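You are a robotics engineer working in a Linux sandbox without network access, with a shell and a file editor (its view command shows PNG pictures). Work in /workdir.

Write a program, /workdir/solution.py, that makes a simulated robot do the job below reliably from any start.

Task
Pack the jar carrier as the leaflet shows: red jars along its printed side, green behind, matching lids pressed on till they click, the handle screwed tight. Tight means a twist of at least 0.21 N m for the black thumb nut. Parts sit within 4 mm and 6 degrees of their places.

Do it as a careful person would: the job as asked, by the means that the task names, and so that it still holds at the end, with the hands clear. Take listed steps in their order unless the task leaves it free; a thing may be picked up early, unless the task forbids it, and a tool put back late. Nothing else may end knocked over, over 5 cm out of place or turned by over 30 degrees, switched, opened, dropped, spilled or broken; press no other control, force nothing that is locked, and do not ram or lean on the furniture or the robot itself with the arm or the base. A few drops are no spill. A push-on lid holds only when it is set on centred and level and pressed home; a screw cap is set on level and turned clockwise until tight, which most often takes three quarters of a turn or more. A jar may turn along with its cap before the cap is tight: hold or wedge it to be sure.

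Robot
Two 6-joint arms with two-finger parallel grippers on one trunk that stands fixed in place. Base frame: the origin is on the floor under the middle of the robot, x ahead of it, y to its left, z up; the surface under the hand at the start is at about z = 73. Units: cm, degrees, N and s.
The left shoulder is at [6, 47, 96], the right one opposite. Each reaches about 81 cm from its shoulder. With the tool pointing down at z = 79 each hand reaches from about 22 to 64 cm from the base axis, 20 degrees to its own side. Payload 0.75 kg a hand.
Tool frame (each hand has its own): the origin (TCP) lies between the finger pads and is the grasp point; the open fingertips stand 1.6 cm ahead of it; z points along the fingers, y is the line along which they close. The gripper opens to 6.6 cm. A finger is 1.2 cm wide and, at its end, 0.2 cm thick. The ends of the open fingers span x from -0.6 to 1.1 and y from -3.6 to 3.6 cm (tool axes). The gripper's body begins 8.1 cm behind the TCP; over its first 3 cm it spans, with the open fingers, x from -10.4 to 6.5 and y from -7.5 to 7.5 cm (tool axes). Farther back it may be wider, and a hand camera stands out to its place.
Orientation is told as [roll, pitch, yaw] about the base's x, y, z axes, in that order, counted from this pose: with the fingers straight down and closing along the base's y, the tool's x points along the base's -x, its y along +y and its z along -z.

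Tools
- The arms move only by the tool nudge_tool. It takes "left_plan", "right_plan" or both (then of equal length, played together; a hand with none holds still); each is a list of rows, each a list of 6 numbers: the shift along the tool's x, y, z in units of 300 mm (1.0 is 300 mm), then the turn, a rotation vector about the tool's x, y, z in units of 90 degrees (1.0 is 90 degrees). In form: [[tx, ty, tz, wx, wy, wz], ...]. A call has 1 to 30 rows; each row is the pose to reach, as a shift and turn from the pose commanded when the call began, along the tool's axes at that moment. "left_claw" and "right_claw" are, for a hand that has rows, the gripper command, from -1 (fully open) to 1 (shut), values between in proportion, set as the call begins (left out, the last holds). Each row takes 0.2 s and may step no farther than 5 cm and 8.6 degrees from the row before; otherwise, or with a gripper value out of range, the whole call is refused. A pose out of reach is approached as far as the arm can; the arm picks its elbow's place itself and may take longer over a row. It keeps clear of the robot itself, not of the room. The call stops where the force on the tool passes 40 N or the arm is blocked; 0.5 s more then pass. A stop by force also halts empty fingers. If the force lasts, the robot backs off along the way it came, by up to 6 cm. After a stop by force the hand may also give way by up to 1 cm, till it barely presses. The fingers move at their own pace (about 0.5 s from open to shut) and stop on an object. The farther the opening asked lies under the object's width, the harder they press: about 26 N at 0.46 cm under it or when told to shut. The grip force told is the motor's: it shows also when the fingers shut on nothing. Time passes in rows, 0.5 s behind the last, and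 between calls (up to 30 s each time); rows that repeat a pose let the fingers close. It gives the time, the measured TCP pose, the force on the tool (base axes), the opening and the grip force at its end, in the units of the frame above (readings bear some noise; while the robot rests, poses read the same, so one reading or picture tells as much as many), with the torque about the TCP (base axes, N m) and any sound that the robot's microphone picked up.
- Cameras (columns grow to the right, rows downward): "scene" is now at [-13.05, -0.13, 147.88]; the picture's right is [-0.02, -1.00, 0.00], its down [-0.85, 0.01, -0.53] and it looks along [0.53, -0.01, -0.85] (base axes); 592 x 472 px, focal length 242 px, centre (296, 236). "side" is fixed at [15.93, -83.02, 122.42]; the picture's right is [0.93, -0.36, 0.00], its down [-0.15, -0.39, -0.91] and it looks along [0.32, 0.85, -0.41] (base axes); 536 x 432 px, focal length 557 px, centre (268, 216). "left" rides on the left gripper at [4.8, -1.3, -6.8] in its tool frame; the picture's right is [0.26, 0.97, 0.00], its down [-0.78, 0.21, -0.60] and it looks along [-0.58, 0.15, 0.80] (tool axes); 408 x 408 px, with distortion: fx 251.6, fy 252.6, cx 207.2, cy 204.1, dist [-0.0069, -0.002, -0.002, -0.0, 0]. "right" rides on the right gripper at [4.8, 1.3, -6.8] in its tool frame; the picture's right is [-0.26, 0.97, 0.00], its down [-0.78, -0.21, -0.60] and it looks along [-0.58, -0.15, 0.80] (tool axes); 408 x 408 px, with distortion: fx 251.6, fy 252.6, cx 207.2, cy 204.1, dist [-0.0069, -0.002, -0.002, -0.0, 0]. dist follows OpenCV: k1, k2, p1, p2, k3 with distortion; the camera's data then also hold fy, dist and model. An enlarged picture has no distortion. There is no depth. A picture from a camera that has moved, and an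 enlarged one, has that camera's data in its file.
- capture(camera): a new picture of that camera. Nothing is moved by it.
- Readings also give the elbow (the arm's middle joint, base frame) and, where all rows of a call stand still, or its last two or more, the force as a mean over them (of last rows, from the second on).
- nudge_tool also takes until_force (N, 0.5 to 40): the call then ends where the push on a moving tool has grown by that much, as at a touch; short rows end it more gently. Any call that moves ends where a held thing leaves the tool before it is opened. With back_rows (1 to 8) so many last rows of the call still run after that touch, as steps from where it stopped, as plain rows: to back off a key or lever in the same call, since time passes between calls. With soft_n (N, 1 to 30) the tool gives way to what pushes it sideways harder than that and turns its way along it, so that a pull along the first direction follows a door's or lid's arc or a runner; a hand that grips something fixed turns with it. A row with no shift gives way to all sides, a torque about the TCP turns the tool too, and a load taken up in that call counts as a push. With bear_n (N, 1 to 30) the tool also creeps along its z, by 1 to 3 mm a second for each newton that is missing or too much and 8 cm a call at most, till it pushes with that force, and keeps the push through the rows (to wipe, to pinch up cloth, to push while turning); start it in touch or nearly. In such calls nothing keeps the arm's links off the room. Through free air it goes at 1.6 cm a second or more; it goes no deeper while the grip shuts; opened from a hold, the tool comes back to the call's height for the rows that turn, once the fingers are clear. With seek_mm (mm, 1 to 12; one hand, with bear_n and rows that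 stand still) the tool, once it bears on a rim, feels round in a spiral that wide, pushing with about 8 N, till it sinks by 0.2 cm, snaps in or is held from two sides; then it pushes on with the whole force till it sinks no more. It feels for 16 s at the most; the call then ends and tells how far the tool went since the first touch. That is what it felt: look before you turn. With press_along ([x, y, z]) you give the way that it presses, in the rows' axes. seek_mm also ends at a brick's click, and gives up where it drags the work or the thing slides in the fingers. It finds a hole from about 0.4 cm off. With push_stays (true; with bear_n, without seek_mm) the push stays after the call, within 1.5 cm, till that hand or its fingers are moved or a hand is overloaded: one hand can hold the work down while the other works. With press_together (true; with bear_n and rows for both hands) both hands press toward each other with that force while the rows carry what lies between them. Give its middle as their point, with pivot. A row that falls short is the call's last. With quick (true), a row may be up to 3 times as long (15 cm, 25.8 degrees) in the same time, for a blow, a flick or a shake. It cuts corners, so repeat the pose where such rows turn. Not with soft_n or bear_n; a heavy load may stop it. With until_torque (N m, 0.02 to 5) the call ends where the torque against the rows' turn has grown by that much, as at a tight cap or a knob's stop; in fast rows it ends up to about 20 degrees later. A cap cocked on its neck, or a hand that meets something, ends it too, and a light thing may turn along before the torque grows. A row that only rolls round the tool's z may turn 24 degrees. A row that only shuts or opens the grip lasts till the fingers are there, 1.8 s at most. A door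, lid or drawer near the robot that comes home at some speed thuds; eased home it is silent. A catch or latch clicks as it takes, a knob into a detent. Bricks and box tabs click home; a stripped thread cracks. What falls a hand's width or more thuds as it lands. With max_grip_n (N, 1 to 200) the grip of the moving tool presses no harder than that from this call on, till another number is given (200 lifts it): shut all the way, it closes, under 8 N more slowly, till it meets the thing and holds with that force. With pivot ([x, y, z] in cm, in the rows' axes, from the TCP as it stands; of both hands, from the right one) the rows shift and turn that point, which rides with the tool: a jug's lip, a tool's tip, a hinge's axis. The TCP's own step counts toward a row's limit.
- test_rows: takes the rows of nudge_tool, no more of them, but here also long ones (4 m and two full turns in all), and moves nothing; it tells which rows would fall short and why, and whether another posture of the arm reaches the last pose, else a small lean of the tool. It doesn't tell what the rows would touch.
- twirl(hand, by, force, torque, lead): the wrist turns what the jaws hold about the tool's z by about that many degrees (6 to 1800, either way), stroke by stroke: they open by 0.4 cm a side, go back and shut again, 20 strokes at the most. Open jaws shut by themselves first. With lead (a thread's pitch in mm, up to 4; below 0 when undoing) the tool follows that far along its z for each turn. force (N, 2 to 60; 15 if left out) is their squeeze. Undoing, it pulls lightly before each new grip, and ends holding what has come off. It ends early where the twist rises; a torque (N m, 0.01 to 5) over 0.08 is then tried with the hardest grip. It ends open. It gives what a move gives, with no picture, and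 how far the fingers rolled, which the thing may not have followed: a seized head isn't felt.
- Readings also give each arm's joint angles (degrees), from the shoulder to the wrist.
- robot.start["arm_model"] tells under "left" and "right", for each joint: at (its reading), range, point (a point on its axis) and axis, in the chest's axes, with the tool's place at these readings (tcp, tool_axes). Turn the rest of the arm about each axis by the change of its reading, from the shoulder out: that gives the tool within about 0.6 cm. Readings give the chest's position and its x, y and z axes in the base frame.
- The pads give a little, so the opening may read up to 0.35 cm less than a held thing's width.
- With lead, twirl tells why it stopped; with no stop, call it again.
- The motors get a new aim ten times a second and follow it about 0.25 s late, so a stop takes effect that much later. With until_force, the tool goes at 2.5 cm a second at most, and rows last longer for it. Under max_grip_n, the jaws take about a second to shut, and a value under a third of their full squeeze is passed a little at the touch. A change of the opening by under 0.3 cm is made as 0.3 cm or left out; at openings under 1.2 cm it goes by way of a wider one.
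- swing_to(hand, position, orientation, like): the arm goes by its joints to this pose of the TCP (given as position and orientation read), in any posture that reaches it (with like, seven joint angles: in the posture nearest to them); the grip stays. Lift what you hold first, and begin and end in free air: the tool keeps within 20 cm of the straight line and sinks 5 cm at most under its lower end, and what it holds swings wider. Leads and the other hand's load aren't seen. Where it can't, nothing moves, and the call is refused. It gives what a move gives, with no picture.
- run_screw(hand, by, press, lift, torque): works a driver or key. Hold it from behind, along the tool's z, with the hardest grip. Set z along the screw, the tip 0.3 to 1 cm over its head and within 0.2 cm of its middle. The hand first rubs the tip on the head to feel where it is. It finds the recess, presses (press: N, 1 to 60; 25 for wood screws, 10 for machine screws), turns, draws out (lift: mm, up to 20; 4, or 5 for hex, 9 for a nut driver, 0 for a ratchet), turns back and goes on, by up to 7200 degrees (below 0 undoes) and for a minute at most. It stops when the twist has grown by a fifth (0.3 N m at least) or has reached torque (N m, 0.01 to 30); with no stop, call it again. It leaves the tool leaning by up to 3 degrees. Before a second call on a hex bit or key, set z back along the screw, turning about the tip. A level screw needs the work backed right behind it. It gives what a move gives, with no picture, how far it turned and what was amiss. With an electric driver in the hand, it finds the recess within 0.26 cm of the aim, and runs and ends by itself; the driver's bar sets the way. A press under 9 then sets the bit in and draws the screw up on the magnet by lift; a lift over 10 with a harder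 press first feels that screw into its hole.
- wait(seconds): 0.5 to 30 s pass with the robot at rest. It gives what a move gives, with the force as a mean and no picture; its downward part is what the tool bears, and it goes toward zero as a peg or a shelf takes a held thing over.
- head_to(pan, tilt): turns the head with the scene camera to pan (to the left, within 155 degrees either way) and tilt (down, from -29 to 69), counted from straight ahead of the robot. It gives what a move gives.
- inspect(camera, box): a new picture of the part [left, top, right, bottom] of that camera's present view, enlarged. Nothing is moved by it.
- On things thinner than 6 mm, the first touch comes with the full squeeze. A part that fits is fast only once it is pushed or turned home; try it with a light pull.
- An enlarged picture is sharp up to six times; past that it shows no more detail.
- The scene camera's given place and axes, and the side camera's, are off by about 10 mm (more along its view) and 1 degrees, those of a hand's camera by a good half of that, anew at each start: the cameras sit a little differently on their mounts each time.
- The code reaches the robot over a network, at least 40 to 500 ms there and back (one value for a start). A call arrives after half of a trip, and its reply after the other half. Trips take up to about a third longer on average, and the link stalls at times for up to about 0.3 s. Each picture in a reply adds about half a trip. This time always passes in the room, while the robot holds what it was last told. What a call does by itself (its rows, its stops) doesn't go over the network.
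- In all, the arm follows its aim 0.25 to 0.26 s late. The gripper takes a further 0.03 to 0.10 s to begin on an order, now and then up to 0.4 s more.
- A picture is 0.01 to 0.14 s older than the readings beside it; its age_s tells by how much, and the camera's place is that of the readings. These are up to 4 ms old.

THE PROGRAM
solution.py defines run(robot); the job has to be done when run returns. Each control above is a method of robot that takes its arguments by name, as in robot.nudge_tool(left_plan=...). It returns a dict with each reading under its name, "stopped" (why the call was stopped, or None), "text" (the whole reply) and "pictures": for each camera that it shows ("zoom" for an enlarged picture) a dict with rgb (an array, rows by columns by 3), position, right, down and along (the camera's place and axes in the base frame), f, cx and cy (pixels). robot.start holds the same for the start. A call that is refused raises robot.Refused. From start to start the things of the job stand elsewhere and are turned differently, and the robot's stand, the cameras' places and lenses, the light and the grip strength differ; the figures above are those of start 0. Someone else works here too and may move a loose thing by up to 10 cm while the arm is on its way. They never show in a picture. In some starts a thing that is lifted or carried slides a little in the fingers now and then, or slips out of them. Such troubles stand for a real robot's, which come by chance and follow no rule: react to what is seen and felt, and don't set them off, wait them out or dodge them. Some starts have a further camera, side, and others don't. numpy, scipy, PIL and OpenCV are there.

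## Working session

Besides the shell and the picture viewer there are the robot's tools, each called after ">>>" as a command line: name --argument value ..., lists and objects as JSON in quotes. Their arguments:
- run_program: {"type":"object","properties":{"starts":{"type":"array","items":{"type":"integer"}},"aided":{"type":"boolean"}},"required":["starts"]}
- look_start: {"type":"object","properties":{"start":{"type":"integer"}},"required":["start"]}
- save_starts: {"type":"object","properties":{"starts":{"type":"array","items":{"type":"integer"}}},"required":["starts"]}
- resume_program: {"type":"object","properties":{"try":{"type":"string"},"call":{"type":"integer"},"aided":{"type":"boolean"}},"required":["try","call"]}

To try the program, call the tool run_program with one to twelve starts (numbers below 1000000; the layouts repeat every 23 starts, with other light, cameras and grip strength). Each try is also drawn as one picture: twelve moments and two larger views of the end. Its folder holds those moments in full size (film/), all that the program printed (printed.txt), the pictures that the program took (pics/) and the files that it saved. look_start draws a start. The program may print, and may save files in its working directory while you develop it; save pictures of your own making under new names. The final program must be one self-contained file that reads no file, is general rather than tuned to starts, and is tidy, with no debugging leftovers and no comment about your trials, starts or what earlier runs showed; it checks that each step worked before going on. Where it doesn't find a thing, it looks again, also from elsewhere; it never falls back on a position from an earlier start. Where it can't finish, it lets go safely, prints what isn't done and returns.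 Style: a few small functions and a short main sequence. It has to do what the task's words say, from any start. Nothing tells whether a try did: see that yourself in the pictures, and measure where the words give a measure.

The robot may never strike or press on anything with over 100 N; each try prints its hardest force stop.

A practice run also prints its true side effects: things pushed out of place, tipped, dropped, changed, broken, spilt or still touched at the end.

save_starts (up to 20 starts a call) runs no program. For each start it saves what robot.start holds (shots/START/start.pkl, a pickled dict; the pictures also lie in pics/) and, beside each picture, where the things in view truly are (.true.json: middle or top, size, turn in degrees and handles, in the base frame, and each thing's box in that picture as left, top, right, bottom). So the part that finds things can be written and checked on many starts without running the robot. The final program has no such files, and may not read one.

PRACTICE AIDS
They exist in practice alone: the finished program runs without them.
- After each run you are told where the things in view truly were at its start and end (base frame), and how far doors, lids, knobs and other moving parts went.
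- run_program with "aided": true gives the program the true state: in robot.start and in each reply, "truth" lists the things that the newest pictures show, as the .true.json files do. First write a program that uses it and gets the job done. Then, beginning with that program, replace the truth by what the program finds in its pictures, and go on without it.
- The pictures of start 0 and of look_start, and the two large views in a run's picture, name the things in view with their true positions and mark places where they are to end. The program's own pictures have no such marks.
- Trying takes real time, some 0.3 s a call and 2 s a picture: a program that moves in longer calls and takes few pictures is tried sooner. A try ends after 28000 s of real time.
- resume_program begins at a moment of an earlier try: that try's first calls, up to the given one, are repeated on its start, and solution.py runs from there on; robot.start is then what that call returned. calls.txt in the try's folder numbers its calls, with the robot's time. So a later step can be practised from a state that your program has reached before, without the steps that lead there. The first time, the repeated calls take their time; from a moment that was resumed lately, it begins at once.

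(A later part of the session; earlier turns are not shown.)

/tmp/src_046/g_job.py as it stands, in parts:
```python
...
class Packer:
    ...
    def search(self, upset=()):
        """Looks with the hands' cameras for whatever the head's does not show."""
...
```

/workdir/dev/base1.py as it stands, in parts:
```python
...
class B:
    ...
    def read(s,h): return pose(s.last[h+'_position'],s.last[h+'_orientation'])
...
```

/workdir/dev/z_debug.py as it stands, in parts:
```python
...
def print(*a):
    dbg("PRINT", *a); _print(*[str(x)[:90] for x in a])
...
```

```bash
cd /workdir && sed -n '591,625p' runs/046_start122/log.txt | grep -v "stops so far" | cut -c1-200; grep -n "look#" -B6 -A10 dev/z_debug.py | cut -c1-260 | head -50; ls runs/046_start122 | grep -E '^o20[0-9]'
```

```text
 464  830.0  move l [3, 2] to [51.08 33.02 76.61] lean 15 err [-0.35  0.13 -0.62] 0.9 dq [-0.03  0.63  0.18  0.13  0.12 -0.23] F [-0.1, 0.1, 1.6] w 3.57
 465  830.0   look#208 left mean 0.73 n1 handle 0.73 d[-0.18  0.08 -0.23] 
 466  833.0  move l [2, 2] to [51.07 33.02 76.61] lean 15 err [-0.09  0.06 -0.31] 0.4 dq [ 0.01  0.39 -0.01  0.05 -0.02 -0.03] F [0.1, 0.0, 1.3] w 3.57
 467  833.0   look#209 left mean 0.73 n1 handle 0.73 d[ 0.05  0.02 -0.12] 
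 468  836.2  move l [2, 2] to [51.07 33.02 76.61] lean 15 err [-0.12 -0.01 -0.11] 0.3 dq [ 0.01  0.03  0.19 -0.28 -0.16  0.04] F [-1.3, 1.5, 1.9] w 3.57
 469  836.2   look#210 left mean 0.56 n1 handle 0.56 d[0.1  0.03 0.22] 
 470  839.8  move l [3, 2] to [51.08 33.02 76.61] lean 15 err [-0.17 -0.06 -0.16] 0.4 dq [-0.04  0.06  0.25 -0.4  -0.22  0.04] F [-2.5, 1.3, 0.9] w 3.57
 471  839.8   look#211 left mean 0.56 n1 handle 0.56 d[-0.12  0.04  0.01] 
 472  843.8  move l [3, 3] to [51.08 33.01 74.97] lean 15 err [ 0.59 -0.28  1.21] 1.6 dq [-0.29 -1.29 -0.34  0.79  0.36 -0.44] F [-8.8, 2.6, 19.9] w 3.51
 472  843.8 PRINT Looking again: the fingers did not get round the handle
 472  843.8 CLEAR_HANDS
 473  848.4  move l [2, 7] to [ 30.  38. 100.] lean 40 err [0.15 0.15 0.37] 1.5 dq [-0.02 -0.76 -0.23  0.4  -0.47  0.16] F [2.2, -1.2, 0.4] w 3.57
 473  848.4 FIND_THINGS
 476  848.4   look#212 scene mean 0.91 n20 red jar 0.92 d[-0. -0.  0.]; green jar 0.89 d[-0. -0.  0.]; green jar 0.86 d[-0.  0.  0.] LOW handle:0.48
 476  848.4   look#213 scene mean 0.94 n20 red jar 0.91 d[-0. -0.  0.]; green jar 0.89 d[-0. -0.  0.]; green jar 0.86 d[-0.  0.  0.] 
 476  848.4 SURVEY lacking []
 476  848.4 PICK handle left at [45.31 30.74] cost 6.2 lean 8 tcp [ 0.   -1.99  1.92]
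 477  864.4  move l [7, 1] to [43.32 30.77 78.2 ] lean 8 err [-0.22  0.03 -0.28] 0.6 dq [-0.14  0.36  0.04  0.15  0.22 -0.35] F [-0.2, -0.9, 0.7] w 3.57
 478  864.4   look#214 scene mean 0.95 n2 handle 0.98 d[ 0.02  0.   -0.  ] 
 479  864.4   look#215 left mean 0.75 n1  
 480  867.3  move l [1, 3] to [43.34 30.79 76.6 ] lean 8 err [-0.03  0.09 -0.17] 0.3 dq [ 0.09  0.26 -0.04  0.05  0.03 -0.06] F [-2.2, 0.7, 0.9] w 3.57
 481  867.3   look#216 left mean 0.75 n1 handle 0.75 d[ 0.04 -0.03 -0.03] 
 482  870.0  move l [1, 3] to [43.36 30.76 74.92] lean 8 err [-0.15  0.09 -0.15] 0.5 dq [ 0.05  0.18  0.02 -0.16  0.24  0.2 ] F [-1.8, 1.5, 1.3] w 3.57
 483  871.5  grip l (0,) w 2.1 f 30.4 F [-2.0, 0.5, 0.5]
 483  871.5 BRING carrier [ 0.   0.  11.8]
40-wrap(View, "__init__", lambda v, r, st, picture, camera: setattr(v, "n", picture.get("n")))
41-def _track_b(w, views, things): return [(t, t.pose, inv(views[0].camera.pose) @ t.pose) for t in things], views[0].camera.pose
42-def _track_a(w, r, st, views, things):
43-    DBG["n"] += 1; v = views[0]; cam = "scene" if v.camera is w.scene else [h.name for h in w.hands.values() if h.camera is v.camera][0]
44-    s = "; ".join(f"{t} {r.get(t, -1):.2f} d{v.camera.pose[:3, :3] @ ((inv(v.camera.pose) @ t.pose)[:3, 3] - rel[:3, 3])}" + (f" tilt {tilt_of(t.pose):.1f}" if t.holder else "") for t, p, rel in st[0][:3])
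45-    low = [f"{t}:{x:.2f}" for t, x in r.items() if x < 0.5]
46:    dbg(f"  look#{DBG['n']} {cam} mean {np.mean(list(r.values()) or [0]):.2f} n{len(r)}", s, "LOW" if low else "", *low)
47-    if DBG["pics"]:
48-        cv2.imwrite(f"o{DBG['n']:03d}_{cam}.jpg", overlay(v, w)[..., ::-1], [1, 85])
49-        pickle.dump(dict(cam=v.camera.pose, f=v.f, centre=v.centre, things=[(t.kind, t.pose, bool(t.holder)) for t in w.known()], call=DBG["calls"], pic=v.n, tools={n: (h.tool.pose, h.width) for n, h in w.hands.items()}), open(f"o{DBG['n']:03d}_{cam}.pkl", 
50-wrap(World, "track", _track_a, _track_b)
51-def _move_a(arm, r, st, *legs, **k):
52-    tgt = legs[-1][-1]
53-    dbg(f" move {arm.name[0]} {[len(l) for l in legs]} to {tgt[:3, 3]} lean {180 - tilt_of(tgt):.0f} err {arm.pose[:3, 3] - tgt[:3, 3]} {np.degrees(norm(untwist(inv(tgt) @ arm.pose)[3:])):.1f} dq {arm.hand.angles - arm.hand.angles_for(tgt)} F {arm.reading('
54-wrap(Arm, "move", _move_a)
55-MOVES = open("moves.pkl", "wb")
56-def _send_a(arm, r, st, commands, *a, **k):
o200_scene.jpg
o200_scene.pkl
o201_scene.jpg
o201_scene.pkl
o202_left.jpg
o202_left.pkl
o203_left.jpg
o203_left.pkl
o204_scene.jpg
o204_scene.pkl
o205_scene.jpg
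o205_scene.pkl
o206_scene.jpg
o206_scene.pkl
o207_left.jpg
o207_left.pkl
o208_left.jpg
o208_left.pkl
o209_left.jpg
o209_left.pkl
```

```bash
cd /workdir && cat src/d_world.py
```

```text
# ---------------------------------------------------------------- the things on the table

COUNTS = {"carrier": 1, "long divider": 1, "short divider": 2, "jar": 6, "lid": 6, "handle": 1, "nut": 2}
LEAST_MERIT = {"carrier": 0.45, "pot": 0.3, "jar": 0.45, "lid": 0.75, "handle": 0.7, "rack": 0.45, "nut": 0.72}
LEAFLET, LEAFLET_LEAN = (21.5, 31.5), 15
SLACK = spread(0.08, 0.18)
SCENE_DOUBT = spread((1.2, 1.2, 1.8), 1.0)
GROUND = np.array([[(x, y, TABLE) for y in range(-56, 57)] for x in range(24, 86)], float)
BARE_GUESS = np.array([(x, y, TABLE) for x in range(36, 68) for y in range(-34, 35)], float)


def lasting(before, after):
    """The share of an arm's slack that stays as it is when the tool goes from one pose to another."""
    moved = untwist(inv(before) @ after)
    return np.exp(-norm(moved[:3]) / 25 - norm(moved[3:]) / 1.5)


class Hand:
    """What is believed about one arm: its joints, its tool and its camera."""

    def __init__(self, belief, name, start):
        self.name, self.joints, parent = name, [], None
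        for degrees in (1.0, 0.6, 0.6, 2.3, 1.6, 2.8):
            parent = Node(belief, parent, np.eye(4), np.zeros((6, 6)))
            about = [degrees if axis == JOINT_AXES[len(self.joints)] else 0.05 for axis in "xyz"]
            parent.fade(0.0, spread(0.04, about))
            self.joints.append(parent)
        self.tool = Node(belief, parent, shift(WRIST) @ turn("y", 90), SLACK)
        self.read = tool_at(start[name + "_position"], start[name + "_orientation"])
        mount = inv(self.read) @ camera_pose(start["pictures"][name])
        self.camera = Node(belief, self.tool, mount, spread((0.45, 0.45, 0.7), 0.5))
        self.take(start)

    def take(self, reply):
        self.width = reply[self.name + "_gripper_width"]
        self.follow(tool_at(reply[self.name + "_position"], reply[self.name + "_orientation"]))

    def follow(self, read):
        """Moves the believed arm to where the motors read the tool."""
        keep = lasting(self.read, read)
        self.tool.fade(keep, (1 - keep ** 2) * SLACK)
        self.read, self.angles = read, joints_for(self.name, read)
        for node, axis, angle, link in zip(self.joints, JOINT_AXES, self.angles, (0,) + LINKS):
            node.base = (frame(shoulder(self.name)) if node.parent is None else shift(link)) @ turn(axis, angle)

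    def view(self, picture):
        self.follow(camera_pose(picture) @ inv(self.camera.base))
        return View(picture, self.camera)

    def angles_for(self, pose):
        """What the joints will read when the tool truly has this pose."""
        mean, angles = self.tool.belief.mean, joints_for(self.name, pose)
        errors = [twist(mean[node.slot]) for node in self.joints]
        tool = self.tool.base @ twist(lasting(self.tool.pose, pose) * mean[self.tool.slot])
        for _ in range(3):
            true = frame(shoulder(self.name))
            for error, axis, angle, link in zip(errors, JOINT_AXES, angles, (0,) + LINKS):
                true = true @ shift(link) @ turn(axis, angle) @ error
            angles = joints_for(self.name, pose @ inv(true @ tool) @ joint_frames(self.name, angles)[-1])
        return angles

    def hulls(self, camera):
        """The parts of this arm that may stand in a camera's way."""
        hulls = [apply(self.tool.pose, corners) for corners in gripper_hulls(self.name, self.width)]
        return hulls[:4] if camera is self.camera else hulls + [apply(j.pose, LINK_HULL) for j in self.joints[1:3]]

    def calibrate_mount(self, views):
        """Finds where the camera sits on the gripper from the outline of the open fingers. Tells how well that fits."""
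        edges = []
        for corners in (finger_corners(self.width, side) for side in (-1, 1)):
            edges += [line(corners[i], corners[i] + 0.7 * (corners[i + 4] - corners[i]), 0.15) for i in (1, 3)]
            edges.append(line(corners[0], corners[3], 0.06)[2:-2])
        edges, belief, fits = np.vstack(edges), self.camera.belief, []
        prior, shifts = belief.mean.copy(), twists(steps(1.6, 0.08), steps(1.6, 0.08), steps(2.4, 0.24), 0, 0, 0)
        shifts = shifts[np.argsort(-sum(view.edge_scores(inv(self.camera.local @ shifts), edges, 70) for view in views))]
        for _ in range(20):
            belief.mean = prior.copy()
            belief.mean[self.camera.slot] += untwist(shifts[0])
            shown = views[0].at(views[0].free, views[0].project(apply(self.tool.pose, edges[:, :3])))
            sights = [Sight(view, self.tool, edges[shown]) for view in views]
            cov = fit_sights(belief, sights, prior, (6, 4, 3, 2, 2, 1.5))
            fits.append((np.mean([sight.support for sight in sights]), belief.mean, cov))
            shifts = shifts[norm((shifts - shifts[0])[:, :3, 3] * (1, 1, 0.6), axis=1) > 0.25]
        support, belief.mean, belief.cov = max(fits, key=lambda fit: fit[0])
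        return support


class World:
    """Finds the things in pictures and keeps track of them."""

    def __init__(self, start):
        self.belief, self.things, self.leaflet = Belief(), [], standing(85, 0)
        self.scene = Node(self.belief, None, camera_pose(start["pictures"]["scene"]), SCENE_DOUBT)
        self.hands = {name: Hand(self.belief, name, start) for name in SIDE}

    def known(self, kind=None):
        return [thing for thing in self.things if not thing.missing and kind in (None, thing.kind)]

    @property
    def carrier(self):
        if not self.known("carrier"):
            raise Trouble("the carrier is not to be seen")
        return self.known("carrier")[0]

    def mask_robot(self, view):
        for hand in self.hands.values():
            view.free &= ~view.cover(hand.hulls(view.camera), 0.15 if view.camera is hand.camera else 0.5)

    def explained(self, view, but=None, margin=0.2):
        """A mask of the pixels that known things account for."""
        return view.cover([apply(pose, solid.corners) for shape, pose in self.bodies(but) for solid in shape.solids],
                          margin)

    def paints(self, view):
        if view.paints is None:
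            bare = view.project(BARE_GUESS)
            clear = view.at(view.free & ~self.explained(view), bare)
            view.learn_paints(bare[clear] if clear.sum() > 10 else np.argwhere(view.free)[::50, ::-1])
        return view.paints

    def paint(self, view, name, points):
        return view.at(self.paints(view)[name], view.project(points))

    def visible(self, view, points, others):
        """Which of these points the camera sees past the (shape, pose) pairs."""
        camera = view.camera.pose
        seen = apply(inv(camera), points)
        shown = view.at(view.free, view.pixels(seen)) & (seen[:, 2] > 2) & (points[:, 2] > TABLE - 0.1)
        for shape, pose in others:
            local, eye = apply(inv(pose), points[shown]), apply(inv(pose), camera[:3, 3])
            rays = (local - eye) / norm(local - eye, axis=1, keepdims=True)
            if shown.any() and norm(np.cross(rays, eye), axis=1).min() < norm(shape.corners, axis=1).max():
                shown[shown] = ~np.any([solid.hides(eye, local) for solid in shape.solids], 0)
        return shown

    def bodies(self, but=None):
        return [(thing.shape, thing.pose) for thing in self.known() if thing is not but]

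    def sight(self, view, node, shape, pose, others):
        """The edges that the view should show of a shape at this pose, or None if they are too few."""
        edges = shape.outline(apply(inv(pose), view.camera.pose[:3, 3]))
        shown = self.visible(view, apply(pose, edges[:, :3]), others + [(shape, pose)])
        return Sight(view, node, edges[shown], shown.mean()) if shown.sum() >= 14 else None

    def sights(self, view):
        bodies = dict(zip(self.known(), self.bodies()))
        sights = (self.sight(view, thing, *body, [b for t, b in bodies.items() if t is not thing])
                  for thing, body in bodies.items())
        return [sight for sight in sights if sight]

    def aim(self, view):
        """Searches a hand camera's pose, where that is too uncertain for edges to be matched at once."""
        sights = [s for s in self.sights(view) if not s.node.holder] if view.camera is not self.scene else []
        if not sights:
            return False
        anchor = (self.known("carrier") or [sights[0].node])[0]
        camera, moves = view.camera.pose, view.camera.relative_jacobian(anchor)
        edges = np.vstack([np.c_[apply(s.node.pose, s.edges[:, :3]), s.edges[:, 3:] @ s.node.pose[:3, :3].T]
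                           for s in sights])
        points, doubt = thinned(edges[:, :3], 50), moves @ self.belief.cov @ moves.T + spread(0.01, 0.01)
        flow = [view.pixels(apply(inv(camera @ twist(1e-4 * axis)), points)) - view.project(points) for axis in np.eye(6)]
        flow = np.reshape(flow, (6, -1)) / 1e-4
        stiffness = flow @ flow.T / len(points)
        blur = np.sqrt(np.trace(stiffness @ doubt))
        if blur < 1.5:
            return False
        random, best = np.random.default_rng(0), np.zeros((1, 6))
        for pixels, count in ((np.inf, int(min(12000, 500 * blur))), (5, 3000), (3, 2000), (2, 1500), (1, 1000)):
            scatter = 1.5 * inv(inv(doubt) + 6 * stiffness / pixels ** 2)
            tries = np.resize(best, (count, 6)) + random.multivariate_normal(np.zeros(6), scatter, count)
            tries = np.vstack([best, tries])
            best = tries[np.argsort(-view.edge_scores(inv(camera @ twists_from(tries)), edges, 300))[:int(count / 60)]]
        steer(view.camera, anchor, best[0])
        return True

    def fit(self, views):
        """Fits the belief's mean to these views. Gives the sights, and the share of their edges that are met."""
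        prior = self.belief.mean.copy()
        if any([self.aim(view) for view in views]):
            fit_sights(self.belief, [s for view in views for s in self.sights(view)], prior, (5, 4))
        sights = [s for view in views for s in self.sights(view)]
        fit_sights(self.belief, sights, prior, (5, 4, 3, 2))
        return sights, sum(s.support * len(s.edges) for s in sights) / max(1, sum(len(s.edges) for s in sights))

    def update(self, views):
        """Takes in what these views show. Gives the support for each thing that they should show well."""
        belief, tries, tool = self.belief, [], views[0].camera.parent
        prior, cov = belief.mean.copy(), belief.cov.copy()
        for extra in (0, 1, 9) if tool else (0,):
            belief.mean, belief.cov = prior.copy(), cov.copy()
            if extra:
                tool.fade(1.0, extra * spread(0.3, 0.7))
            sights, met = self.fit(views)
            tries.append((met - 0.03 * extra ** 0.5, sights, belief.mean, belief.cov))
            if met > 0.72:
                break
        met, sights, belief.mean, belief.cov = max(tries, key=lambda attempt: attempt[0])
        good = [s for s in sights if s.support > 0.5 and met > 0.45]
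        belief.cov = fit_sights(belief, good, prior, (2, 2))
        support = {}
        for sight in sights:
            if sight in good:
                self.note_colour(sight.view, sight.node)
            if sight in good and sight.support > 0.75 and sight.node.parent is None and not lying(sight.node.pose):
                self.note_side(sight.view, sight.node)
            if sight.share > 0.2:
                support[sight.node] = max(support.get(sight.node, 0), sight.support)
        return support

    def note_colour(self, view, thing):
        if thing.kind in ("jar", "lid"):
            points = apply(thing.pose, LABEL if thing.kind == "jar" else thing.shape.spots)
            points = points[self.visible(view, points, self.bodies())]
            thing.redness += np.sum(self.paint(view, "red", points) - self.paint(view, "green", points))

    def note_side(self, view, thing):
        """Turns the belief over if a near view shows the floor of a lid's hollow though it should not, or the reverse."""
        level = thing.pose @ inv(thing.rest)
        eye = apply(inv(level), view.camera.pose[:3, 3])
        if thing.kind == "lid" and view.f > 11 * norm(eye):
            edges = HOLLOW[HOLLOW[:, :2] @ eye[:2] < -0.7 * norm(eye[:2])]
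            sight = Sight(view, None, edges[self.visible(view, apply(level, edges[:, :3]), self.bodies(thing))])
            if len(sight.edges) >= 10:
                sight.measure(level, 2)
                if sight.support < 0.3 if toppled(thing.pose) else sight.support > 0.75:
                    thing.slid_to(thing.pose @ thing.shape.on_head, 0.1, 0)

    def overlaps(self, shape, poses, but):
        """Which of these poses put the shape where a known thing is."""
        spots = apply(poses, shape.spots)[..., :2]
        taken = np.zeros(len(poses), bool)
        for other, pose in self.bodies(but):
            if other is not SHAPES["rack"] or shape.round:
                planes = ConvexHull(apply(pose, other.corners)[:, :2]).equations
                taken |= ((spots @ planes[:, :2].T + planes[:, 2]).max(-1) < 0.1).any(1)
        return taken

    def best_fits(self, view, shape, poses, edges, doubt, apart, tries, thing=None):
        """The best fits, as (support, pose), of a shape among these poses, tried so many cm apart."""
        poses = poses[np.argsort(-view.edge_scores(inv(view.camera.pose) @ poses, edges))[:3000]]
        fits, others = [], self.bodies(thing)
        while len(poses) and tries:
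            sight = self.sight(view, None, shape, poses[0], others)
            if sight and sight.share > 0.12:
                pose = sight.refine(poses[0], doubt)
                fits.append((sight.support, pose))
            ends = apply(poses, shape.corners[[0, -1]])
            poses, tries = poses[norm(ends - ends[0], axis=2).max(1) > apart], tries - 1
        return sorted(fits, key=lambda fit: -fit[0])

    def refind(self, views, thing):
        """Searches near the believed pose of a thing that fits poorly. Tells whether it found a better one."""
        sights = [self.sight(view, thing, thing.shape, thing.pose, self.bodies(thing)) for view in views]
        sight = max(filter(None, sights), key=lambda s: len(s.edges) * s.view.f ** 0.5, default=None)
        if sight is None or any(lid.body is thing for lid in self.known("lid") if lid is not thing):
            return False
        sight.measure(thing.pose, 2)
        if thing.holder:
            pitches = steps(8 if thing.kind == "nut" else 36, 2)
            poses = thing.holder.tool.pose @ twists(steps(1.5, 0.15), 0, steps(2.0, 0.15), 0, pitches, 0) @ thing.local
        else:
            seated = (0.45, 12) if thing.kind == "short divider" else (0.75 * thing.shape.round, 0)
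            reach, skew = seated if thing.packed else (1.8, 6)
            shifts, skews = steps(reach, 0.15), steps(skew * thing.shape.swivels(thing.pose), 1)
            poses = thing.pose @ inv(thing.rest) @ twists(shifts, shifts, 0, 0, 0, skews) @ thing.rest
        fits = self.best_fits(sight.view, thing.shape, poses, sight.edges, thing.play(), 0.45, 6, thing)
        gain, least = (0.15, 0.58) if thing.kind == "nut" else (0.08, 0.7 if thing.holder else 0.6)
        if not fits or fits[0][0] < max(sight.support + gain, least):
            return False
        body = thing.body
        body.put(fits[0][1] @ inv(thing.pose) @ body.pose, thing.play() * (1 if thing.parent else 25), body.parent)
        return True

    def track(self, views, things):
        """Updates the belief, and searches again for those of the things that fit poorly."""
        support = self.update(views)
        moved = [thing for thing in things if support.get(thing, 1) < 0.75 and self.refind(views, thing)]
        return self.update(views) if moved else support

    def likely_poses(self, view, shape, rest):
        """Poses all over the table where the shape, resting so, would show its paint and no known thing stands."""
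        step, paints = 0.35 if shape.round else 0.9, self.paints(view)
        scale = view.f / norm(view.camera.pose[:3, 3] - (50, 0, TABLE))
        grid = twists(np.arange(28, 80, step), np.arange(-58, 48, step), TABLE, 0, 0, 0)
        grid = grid[self.before_leaflet(grid[:, :3, 3]) > 0]
        pixels = view.project(grid[:, :3, 3])
        grid = grid[view.at(view.free, pixels) & (view.at(cv2.blur(paints["table"], (int(9 * scale),) * 2), pixels) > 0.1)]
        if shape.round and lying(rest):
            flank = view.project(apply(grid, ring(0.4 * shape.radius, 2 * shape.radius - 0.3, 6)[:, :3]))
            paint, least = ("bright", 0.3) if shape is SHAPES["jar"] else (shape.paint, 0.6)
            grid = grid[view.at(paints[paint] * ~self.explained(view), flank).mean(1) > least]
            poses = (twists(0, 0, 0, 0, 0, range(0, 360, 8)) @ shift(-shape.height / 2) @ rest)[:, None]
            return (grid[:, None, None] @ poses @ twists(0, 0, 0, 0, (0, -18), 0)).reshape(-1, 4, 4)
        if shape.round:
            poses = grid[self.paint(view, shape.paint, apply(grid, shape.spots)).mean(1) > 0.6]
            if shape is SHAPES["jar"]:
                label = view.project(apply(poses, LABEL[LABEL[:, 0] < -1]))
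                poses = poses[view.at(np.maximum(paints["bright"], self.explained(view)), label).mean(1) > 0.15]
            return poses[~self.overlaps(shape, poses, None)] @ rest
        rims, to_camera = shape.rims(), inv(view.camera.pose)
        grid = grid[~self.overlaps(SHAPES["nut"], grid, None)]
        poses = np.vstack([grid @ turn("z", yaw) @ rest for yaw in np.arange(-90, 90, 5)])
        poses = poses[np.argsort(-view.warm_rims(to_camera @ poses, thinned(rims, 40), 0.7 * scale))[:2000]]
        poses = poses[~self.overlaps(shape, poses, None)][:300]
        nudges = inv(rest) @ twists((-0.3, 0, 0.3), (-0.3, 0, 0.3), 0, 0, 0, (-1.7, 0, 1.7)) @ rest
        poses = (poses[:, None] @ nudges).reshape(-1, 4, 4)
        return poses[np.argsort(-view.warm_rims(to_camera @ poses, thinned(rims, 100), 0.3 * scale))[:1500]]

    def stands_out(self, view, shape, pose):
        """From 0 to 1: whether the shape there covers pixels of its own and has bare table around it."""
        hulls, unexplained = [apply(pose, solid.corners) for solid in shape.solids], ~self.explained(view)
        body = view.cover(hulls, 0) & view.free
        halo = view.cover(hulls, 1.0) & ~view.cover(hulls, 0.3) & view.free & unexplained
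        if not body.any() or not halo.any():
            return 0.0
        bare = self.paints(view)["table"][halo].mean()
        merit = ramp(unexplained[body].mean(), 0.15, 0.4) * ramp(bare, 0, 0.4)
        if shape.round and shape is not SHAPES["jar"] and toppled(pose):
            merit *= ramp(min(bare, self.paints(view)[shape.paint][body].mean()), 0.4, 0.75)
        if shape.round:
            return merit
        return merit * ramp(view.warm_rims(inv(view.camera.pose) @ pose[None], shape.rims(), 2.5)[0], 0.2, 0.7)

    def labelled(self, view, pose):
        """From 0 to 1: whether a jar at this pose would show a label's colours."""
        points = apply(pose, LABEL)
        points = points[self.visible(view, points, self.bodies() + [(SHAPES["jar"], pose)])]
        return ramp(self.paint(view, "bright", points).mean(), 0, 0.4) if len(points) > 2 else 0.7

    def merit(self, view, shape, support, pose):
        merit = support * self.stands_out(view, shape, pose) * (support > 0.62 or not toppled(pose))
        return merit * (0.5 + 0.5 * self.labelled(view, pose)) if shape is SHAPES["jar"] else merit

    def discover(self, views, kind, count, least, upset=False):
        """Looks all over the table for things of a kind, upset ones too if asked, and admits the likeliest
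        till there are `count`."""
        first = not any(thing.kind == kind for thing in self.things)
        racked = [(t.kind, t.local) for t in self.things if getattr(t.parent, "kind", "") == "rack" and not t.lost]
        shape, found = filled_rack(RACKED if first else racked) if kind == "rack" else SHAPES[kind], []
        rests = [np.eye(4)] + upset * [shape.on_side] + (upset and kind == "nut") * [shape.on_head]
        while len(self.known(kind)) < count:
            found = [fit for fit in found if not self.overlaps(shape, fit[-1][None], None)[0]]
            if max((self.merit(*fit) for fit in found), default=0) < min(least + 0.2, 0.9):
                found = [(view, shape, *fit) for view in views for rest in rests
                         for fit in self.best_fits(view, shape, self.likely_poses(view, shape, rest), shape.edges,
                                                   shape.sliding(rest, 0.5, 3), 1 + shape.round, 2 * count + 8)]
            merit, pose = max(((self.merit(*fit), fit[-1]) for fit in found), key=lambda m: m[0], default=(0, None))
            if merit < least:
                break
            thing = self.admit(kind, pose, shape.sliding(pose, 20, 30))
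            for divider, place in RACKED if kind == "rack" and first else ():
                self.admit(divider, pose @ place, spread((0.05, 0.3, 0.01), (1, 0.05, 0.5)), thing)

    def level_camera(self, halves):
        """Fits the scene camera's height and slant to the clearest round things."""
        for kind in ("jar", "lid"):
            self.discover(halves, kind, 4, 0.3)
        for _ in range(2):
            self.update(halves)
            self.scene.put(self.scene.pose, SCENE_DOUBT)
            for thing in self.known():
                thing.slid_to(thing.pose, 20, 0)
        for thing in self.known():
            thing.lost = True
        for view in halves:
            view.paints = None

    def survey(self, halves, whole, upset=()):
        """Finds whatever is missing in enlarged pictures of the table. Things of some kinds may be upset."""
        for kind, least in LEAST_MERIT.items():
            views = halves if SHAPES[kind].round else halves + [whole] if kind == "handle" else [whole]
            self.discover(views, kind, COUNTS.get(kind, 1), least, kind in upset)
        self.track(halves, self.known())

    def review(self, views):
        """Gives up the loose things that these views no longer show where they were."""
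        for thing in self.known():
            thing.loosen()
        for thing, support in self.track(views, self.known()).items():
            if support < 0.6 and not thing.packed and thing.parent is None and thing.kind != "pot":
                thing.lost = True

    def retrieve(self, views, thing, places):
        """Looks for a lost thing about each (parent, pose), and takes the first where it shows."""
        for parent, pose in places:
            thing.lost, thing.holder = False, None
            thing.put(pose, thing.play(), parent)
            if self.track(views, [thing]).get(thing, 0) > 0.7:
                return
        thing.lost = True

    def lacking(self):
        return [kind for kind, count in COUNTS.items() if len(self.known(kind)) < count]

    def map_ground(self, view):
        """Notes how deep each cm of the table's plane lies in bare table (above 0) or in something foreign."""
        bare = np.maximum(self.paints(view)["table"], self.explained(view, margin=0.5))
        bare = view.at(np.where(view.free, bare, 0.5).astype(np.float32), view.project(GROUND))
        inside = (cv2.blur(bare, (2, 2)) > 0.7).astype(np.uint8)
        self.ground = cv2.distanceTransform(inside, cv2.DIST_L2, 5) - cv2.distanceTransform(1 - inside, cv2.DIST_L2, 5)

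    def find_front(self, view):
        """Finds the table's front edge, as the clearest line across the picture in front of all things."""
        nearest = min((apply(pose, shape.corners)[:, 0].min() for shape, pose in self.bodies()), default=40)
        xs, ys, lines = np.arange(25, max(nearest, 28), 0.25), np.arange(-30, 25, 0.5), []
        for slope in steps(0.12, 0.01):
            points = np.stack(np.broadcast_arrays(xs[:, None] + slope * ys, ys, TABLE), -1)
            shades = np.median(view.at(view.image, view.project(points)), 1)
            lines += [(norm(change), x, slope) for change, x in zip(shades[3:] - shades[:-3], xs)]
        _, x, slope = max(lines)
        self.front = min(x + 1.8, nearest), slope

    def inboard(self, points):
        """How far the points lie behind the table's front edge."""
        return points[..., 0] - self.front[0] - self.front[1] * points[..., 1]

    def find_leaflet(self, view):
        """Finds the leaflet, which leans on the wall, as a board of dense print with a plain surround."""
        slopes = np.hypot(*np.gradient(view.image.mean(2)))
        busy = ramp(cv2.blur(slopes, (5, 5)), 0.01, 0.05)
        board = np.array([(0, y, z) for y in range(-24, 25) for z in range(15, 35)], float)
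        inside = np.minimum(LEAFLET[0] - np.abs(board[:, 1]), LEAFLET[1] - board[:, 2])
        printed, around = board[(inside > 1) & (inside < 4)], board[inside < 0]
        poses = twists(np.arange(60, 80, 0.5), np.arange(-25, 26), TABLE, 0, 0, steps(6, 3)) @ turn("y", LEAFLET_LEAN)
        scores = [[view.at(busy, view.project(apply(chunk, points))).mean(1) for points in (printed, around)]
                  for chunk in np.array_split(poses, 30)]
        self.leaflet = poses[np.subtract(*np.hstack(scores)).argmax()]

    def before_leaflet(self, points):
        """How far the points are clear of the leaflet and the room behind it, at the least."""
        local = apply(inv(self.leaflet), points)
        return np.max([-local[..., 0], np.abs(local[..., 1]) - LEAFLET[0], local[..., 2] - LEAFLET[1]], 0)

    def ground_at(self, points):
        index = np.rint(points[..., :2] - GROUND[0, 0, :2]).astype(int).clip(0, np.subtract(GROUND.shape[:2], 1))
        return self.ground[index[..., 0], index[..., 1]]

    def admit(self, kind, pose, doubt, parent=None):
        lost = [thing for thing in self.things if thing.lost and thing.kind == kind]
        thing = lost[0] if lost else Thing(self.belief, kind)
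        self.things += [] if lost else [thing]
        thing.put(pose, doubt, parent)
        thing.lost, thing.packed, thing.holder, thing.redness = False, False, None, 0.0
        return thing
```

```bash
cd /workdir && python3 - <<'E'
import cv2, numpy as np
fs=['o201_scene','o202_left','o204_scene','o207_left','o212_scene','o214_scene']
ims=[cv2.imread(f'runs/046_start122/{f}.jpg') for f in fs]
ims=[cv2.resize(i,(int(i.shape[1]*420/i.shape[0]),420)) for i in ims]
rows=[np.hstack(ims[:3]),np.hstack(ims[3:])]; W=max(r.shape[1] for r in rows)
cv2.imwrite('/tmp/m122.png',np.vstack([np.pad(r,((0,0),(0,W-r.shape[1]),(0,0))) for r in rows]))
E
```

```text
(no output)
```

View /tmp/m122.png

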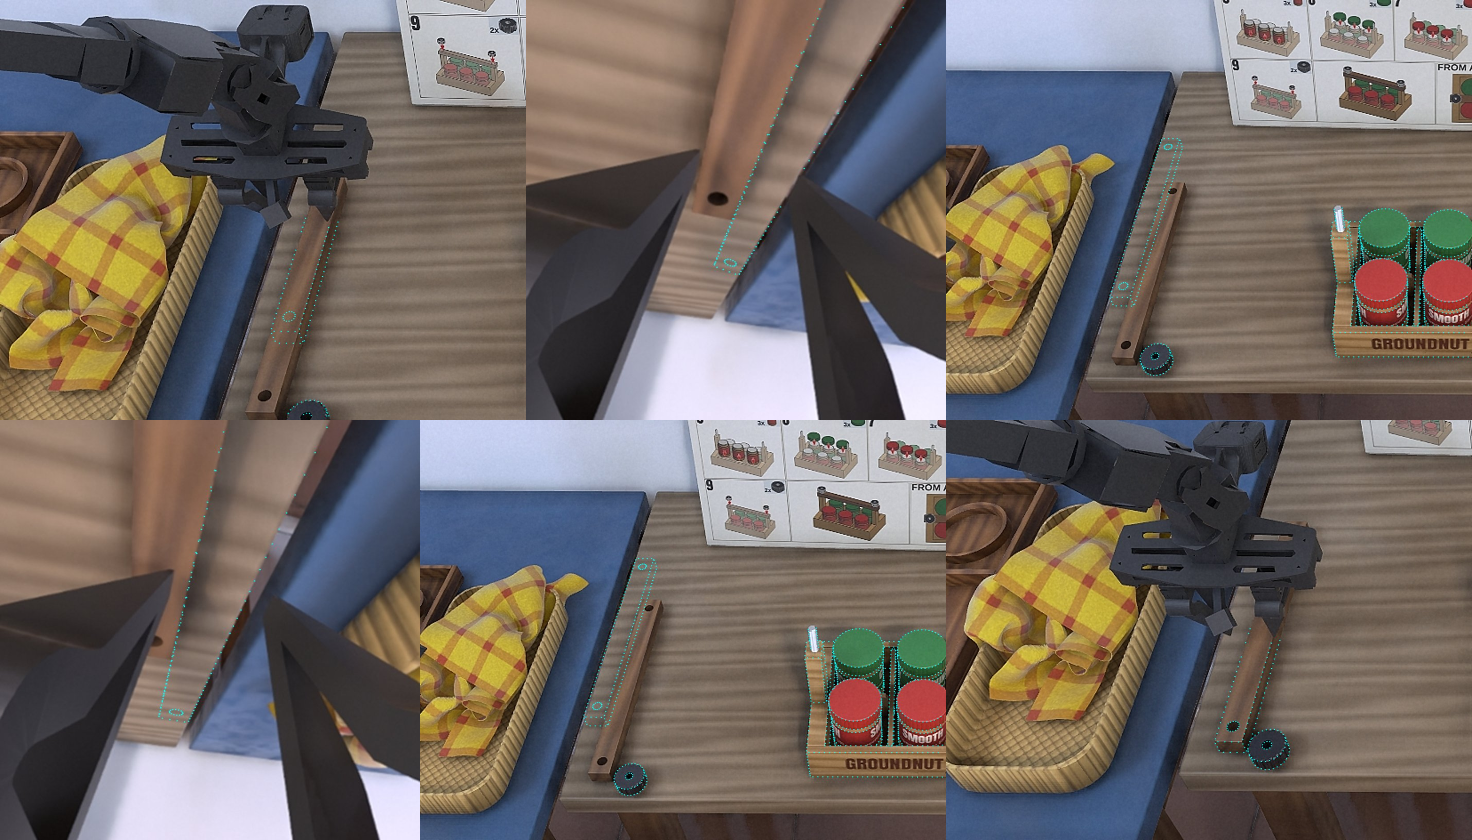

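```bash
cd /workdir && python3 - <<'E'
import re,glob,collections
import numpy as np
S=collections.defaultdict(list)
for d in sorted(glob.glob('runs/03[16]_start*')+glob.glob('runs/046_start*')):
    L=open(d+'/log.txt').read().splitlines()
    for i,l in enumerate(L):
        m=re.search(r'PICK (.*?) (left|right) at',l)
        if not m: continue
        kind=m.group(1); vals=[]
        for k in L[i+1:i+6]:
            if 'look#' in k:
                v=re.search(re.escape(kind)+r' (-?[\d.]+) d',k)
                vals.append(float(v.group(1)) if v else None)
            if len(vals)==2: break
        nxt=[k for k in L[i+1:i+30] if 'PRINT' in k or 'grip' in k][:1]
        ok=bool(nxt) and 'grip' in nxt[0]
        S[kind.split()[-1]].append((vals[0] if vals else None,vals[1] if len(vals)>1 else None,ok,d[5:]))
for k,v in S.items():
    best=lambda x:max(a for a in x[:2]+(-1,) if a is not None)
    good=sorted((best(x),x[0],x[1],x[3]) for x in v if x[2]); print(k,len(v),'lowest good',good[:7]); print('    bad',[(x[0],x[1],x[3]) for x in v if not x[2]][:14])
E
grep -h "handle:0\.\|handle 0\." runs/046_start1[12]*/log.txt | grep scene | grep -o "handle[: ]0\.[0-9]*" | sed 's/handle.//' | sort -n | head -20 | tr '\n' ' '
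```

```text
nut 137 lowest good [(-1, None, None, '046_start122'), (0.58, -1.0, 0.58, '031_start46'), (0.58, -1.0, 0.58, '036_start20'), (0.61, -1.0, 0.61, '046_start120'), (0.63, -1.0, 0.63, '031_start60'), (0.64, -1.0, 0.64, '036_start98'), (0.64, -1.0, 0.64, '046_start115')]
    bad [(0.4, 0.1, '031_start50'), (0.07, 0.06, '046_start115')]
lid 262 lowest good [(0.81, 0.81, None, '031_start80'), (0.83, 0.83, None, '031_start62'), (0.86, -1.0, 0.86, '031_start46'), (0.88, -1.0, 0.88, '046_start116'), (0.88, -1.0, 0.88, '046_start120'), (0.88, 0.88, None, '031_start58'), (0.89, -1.0, 0.89, '031_start49')]
    bad [(0.24, 0.12, '036_start110'), (0.16, 0.1, '036_start99')]
divider 120 lowest good [(0.64, 0.51, 0.64, '031_start63'), (0.7, 0.51, 0.7, '031_start63'), (0.82, 0.82, None, '046_start116'), (0.86, 0.86, None, '036_start102'), (0.89, 0.89, None, '036_start101'), (0.89, 0.89, None, '036_start101'), (0.9, 0.9, None, '031_start47')]
    bad [(0.99, None, '031_start47'), (0.47, -1.0, '031_start63'), (0.49, 0.49, '031_start63'), (0.97, None, '031_start74'), (0.96, None, '036_start109'), (0.96, None, '036_start109'), (0.95, None, '036_start22'), (0.98, None, '036_start99'), (0.95, None, '046_start114'), (0.95, None, '046_start114')]
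jar 279 lowest good [(0.86, 0.86, None, '036_start102'), (0.86, 0.86, None, '046_start121'), (0.87, 0.87, None, '031_start80'), (0.87, 0.87, None, '036_start101'), (0.87, 0.87, None, '036_start101'), (0.88, 0.88, None, '031_start47'), (0.88, 0.88, None, '031_start58')]
    bad [(0.13, 0.18, '031_start47'), (0.23, 0.32, '031_start58'), (0.13, 0.06, '031_start60'), (0.32, 0.06, '031_start82'), (0.22, 0.16, '036_start101'), (0.1, 0.23, '036_start111'), (0.23, 0.09, '036_start21'), (0.22, 0.14, '036_start22'), (0.41, 0.09, '046_start112'), (0.16, 0.05, '046_start120'), (0.14, 0.2, '046_start123')]
handle 37 lowest good [(0.9, 0.9, None, '031_start84'), (0.9, 0.9, None, '036_start101'), (0.9, 0.9, None, '046_start112'), (0.91, 0.91, None, '046_start112'), (0.91, 0.91, None, '046_start121'), (0.92, 0.92, None, '031_start50'), (0.92, 0.92, None, '031_start58')]
    bad [(0.7, 0.62, '046_start122'), (0.6, 0.64, '046_start122')]
0.48 0.60 0.70 0.85 0.88 0.89 0.89 0.90 0.90 0.91 0.91 0.91 0.91 0.92 0.92 0.92 0.92 0.92 0.92 0.93 
```

```bash
cd /workdir && grep -n "not where it was" -B5 -A12 runs/046_start114/log.txt | cut -c1-190 | head -50; grep -n "class Sight" -A62 src/c_vision.py
```

```text
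66-  59  134.1 PICK long divider right at [ 45.15 -26.14] cost 3.6 lean 0 tcp [ 0.   -1.85  3.4 ]
67-  60  139.9  move l [1, 10] to [ 30.  38. 100.] lean 40 err [-0.31  0.02  0.4 ] 1.2 dq [ 0.08 -1.71  0.41  0.14  0.04 -0.08] F [-0.2, -0.9, -1.9] w 1.76
68-  61  142.4  move r [7] to [ 44.61 -27.89  80.83] lean 0 err [-0.35 -0.32 -0.59] 0.5 dq [-0.24  0.27  0.96  0.2  -0.77 -0.27] F [-2.9, -2.2, 0.0] w 1.87
69-  62  142.4   look#26 scene mean 0.88 n8 rack 0.25 d[-0.   -0.01  0.01]; long divider 0.95 d[-0.01 -0.    0.01] LOW rack:0.25
70-  63  142.4   look#27 right mean 0.75 n5 rack 0.75 d[-1.57  0.6   0.02] LOW long divider:0.29
71:  63  142.4 PRINT Looking again: the long divider is not where it was
72-  63  142.4 CLEAR_HANDS
73-  64  149.2  move r [7] to [ 30. -38. 100.] lean 40 err [ 0.03 -0.07  0.4 ] 1.5 dq [ 0.21 -0.92 -0.22 -0.5  -0.27 -0.07] F [1.4, 0.6, 0.2] w 1.87
74-  64  149.2 FIND_THINGS
75-  67  149.2   look#28 scene mean 0.94 n21 green jar 0.98 d[-0.    0.01 -0.  ]; red jar 0.90 d[-0. -0. -0.]; red jar 0.92 d[-0. -0.  0.] 
76-  67  149.2   look#29 scene mean 0.95 n21 green jar 0.98 d[-0.  0.  0.]; red jar 0.90 d[-0.  0. -0.]; red jar 0.92 d[-0. -0.  0.] 
77-  67  149.2 SURVEY lacking []
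78-  67  149.2 PICK long divider right at [ 45.11 -26.13] cost 3.6 lean 0 tcp [ 0.   -1.85  3.4 ]
79-  68  156.3  move r [7] to [ 44.58 -27.89  80.85] lean 0 err [-0.22 -0.1  -0.66] 0.9 dq [-0.07  0.88  0.01  0.21 -0.01 -0.07] F [-2.9, -1.8, 0.4] w 1.87
80-  69  156.3   look#30 scene mean 0.93 n8 rack 0.78 d[0.01 0.   0.  ]; long divider 0.95 d[-0. -0.  0.] 
81-  70  156.3   look#31 right mean 0.84 n5 rack 0.82 d[-0.91 -0.76 -0.01] 
82:  70  156.3 PRINT Looking again: the long divider is not where it was
83-  70  156.3 CLEAR_HANDS
84-  71  161.6  move r [7] to [ 30. -38. 100.] lean 40 err [0.01 0.01 0.53] 1.1 dq [ 0.16 -0.93 -0.37 -0.28  0.09  0.26] F [2.3, 1.1, 0.3] w 1.87
85-  71  161.6 FIND_THINGS
86-  74  161.6   look#32 scene mean 0.95 n21 green jar 0.97 d[-0.  0.  0.]; red jar 0.90 d[0. 0. 0.]; red jar 0.92 d[-0. -0.  0.] 
87-  74  161.6   look#33 scene mean 0.95 n21 green jar 0.97 d[-0.  0.  0.]; red jar 0.90 d[ 0.  0. -0.]; red jar 0.92 d[-0. -0.  0.] 
88-  74  161.6 SURVEY lacking []
89-  74  161.6 PICK long divider right at [ 45.11 -26.13] cost 3.6 lean 0 tcp [ 0.   -1.85  3.4 ]
90-  75  168.9  move r [7] to [ 44.57 -27.88  80.85] lean 0 err [-0.33 -0.49 -0.67] 1.3 dq [-0.47  0.64  0.47  0.22  0.06 -0.15] F [-2.8, -0.7, 0.4] w 1.87
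91-  76  168.9   look#34 scene mean 0.97 n8 rack 0.97 d[ 0.01 -0.   -0.  ]; long divider 0.94 d[ 0.   -0.01 -0.  ] 
92-  77  168.9   look#35 right mean 0.83 n6  
93-  78  173.2  move r [2, 2] to [ 44.58 -27.89  79.25] lean 0 err [-0.04  0.05 -0.14] 0.2 dq [ 0.11  0.17  0.03 -0.07 -0.18 -0.08] F [1.2, 0.0, 1.6] w 1.87
94-  79  173.2   look#36 right mean 0.73 n4 long divider 0.71 d[0.02 0.   0.01] LOW rack:0.48
244:class Sight:
245-    """Edges of one body that a view should show, and how well it does."""
246-
247-    def __init__(self, view, node, edges, share=1.0):
248-        self.view, self.node, self.edges, self.share, self.support = view, node, edges, share, 0.0
249-
250-    def measure(self, pose, window):
251-        """The normal equations for a small twist of the body, in its own axes."""
252-        relative = inv(self.view.camera.pose) @ pose
253-        seen, normals = self.view.trace(relative, self.edges)
254-        offsets, clearness = self.view.nearest_edges(self.view.pixels(seen), normals, window)
255-        self.support = np.mean(np.minimum(2 * clearness, 1) * (np.abs(offsets) < 1.0))
256-        scale = self.view.f / seen[:, 2:]
257-        pull = np.c_[normals, -(normals * seen[:, :2]).sum(1) / seen[:, 2]] * scale @ relative[:3, :3]
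258-        rows = np.c_[pull, np.cross(self.edges[:, :3], pull)]
259-        weighted = rows * (0.8 * clearness / (1 + (offsets / (0.3 * window)) ** 2))[:, None]
260-        return weighted.T @ rows, weighted.T @ offsets
261-
262-    def refine(self, pose, doubt, windows=(5, 4, 3, 2, 2)):
263-        """Fits this body alone, with the camera as it is believed to be."""
264-        error = np.zeros(6)
265-        for window in windows:
266-            matrix, vector = self.measure(pose @ twist(error), window)
267-            error = np.linalg.solve(np.eye(6) + doubt @ matrix, doubt @ (vector + matrix @ error))
268-        self.measure(pose @ twist(error), 2)
269-        return pose @ twist(error)
270-
271-
272-MODEL_DOUBT = spread(0.015, 0.1)
273-
274-
275-def fit_sights(belief, sights, prior, windows):
276-    """Moves the belief's mean to fit all sights at once. Gives the covariance that results."""
277-    size = len(prior)
278-    for window in windows:
279-        total, pull = np.zeros((size, size)), np.zeros(size)
280-        for sight in sights:
281-            matrix, vector = sight.measure(sight.node.pose, window)
282-            moves = sight.node.relative_jacobian(sight.view.camera)
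283-            soften = moves.T @ inv(np.eye(6) + matrix @ MODEL_DOUBT)
284-            total += soften @ matrix @ moves
285-            pull += soften @ vector
286-        cov = np.linalg.solve(np.eye(size) + belief.cov @ total, belief.cov)
287-        belief.mean = prior + cov @ (pull + total @ (belief.mean - prior))
288-    return (cov + cov.T) / 2
289-
290-
291-def steer(node, other, change):
292-    """Changes the belief's mean as little as may be, so that `node` makes this twist against `other`."""
293-    moves = node.relative_jacobian(other)
294-    gain = node.belief.cov @ moves.T
295-    node.belief.mean = node.belief.mean + gain @ np.linalg.solve(moves @ gain + spread(0.02, 0.02), change)
296-
297-
298-def steps(reach, step):
299-    count = int(reach / step + 0.5)
300-    return np.arange(-count, count + 1) * step
301-
302-
303-def twists_from(vectors):
304-    poses = np.tile(np.eye(4), (len(vectors), 1, 1))
305-    poses[:, :3, 3], poses[:, :3, :3] = vectors[:, :3], Rotation.from_rotvec(vectors[:, 3:]).as_matrix()
306-    return poses
```

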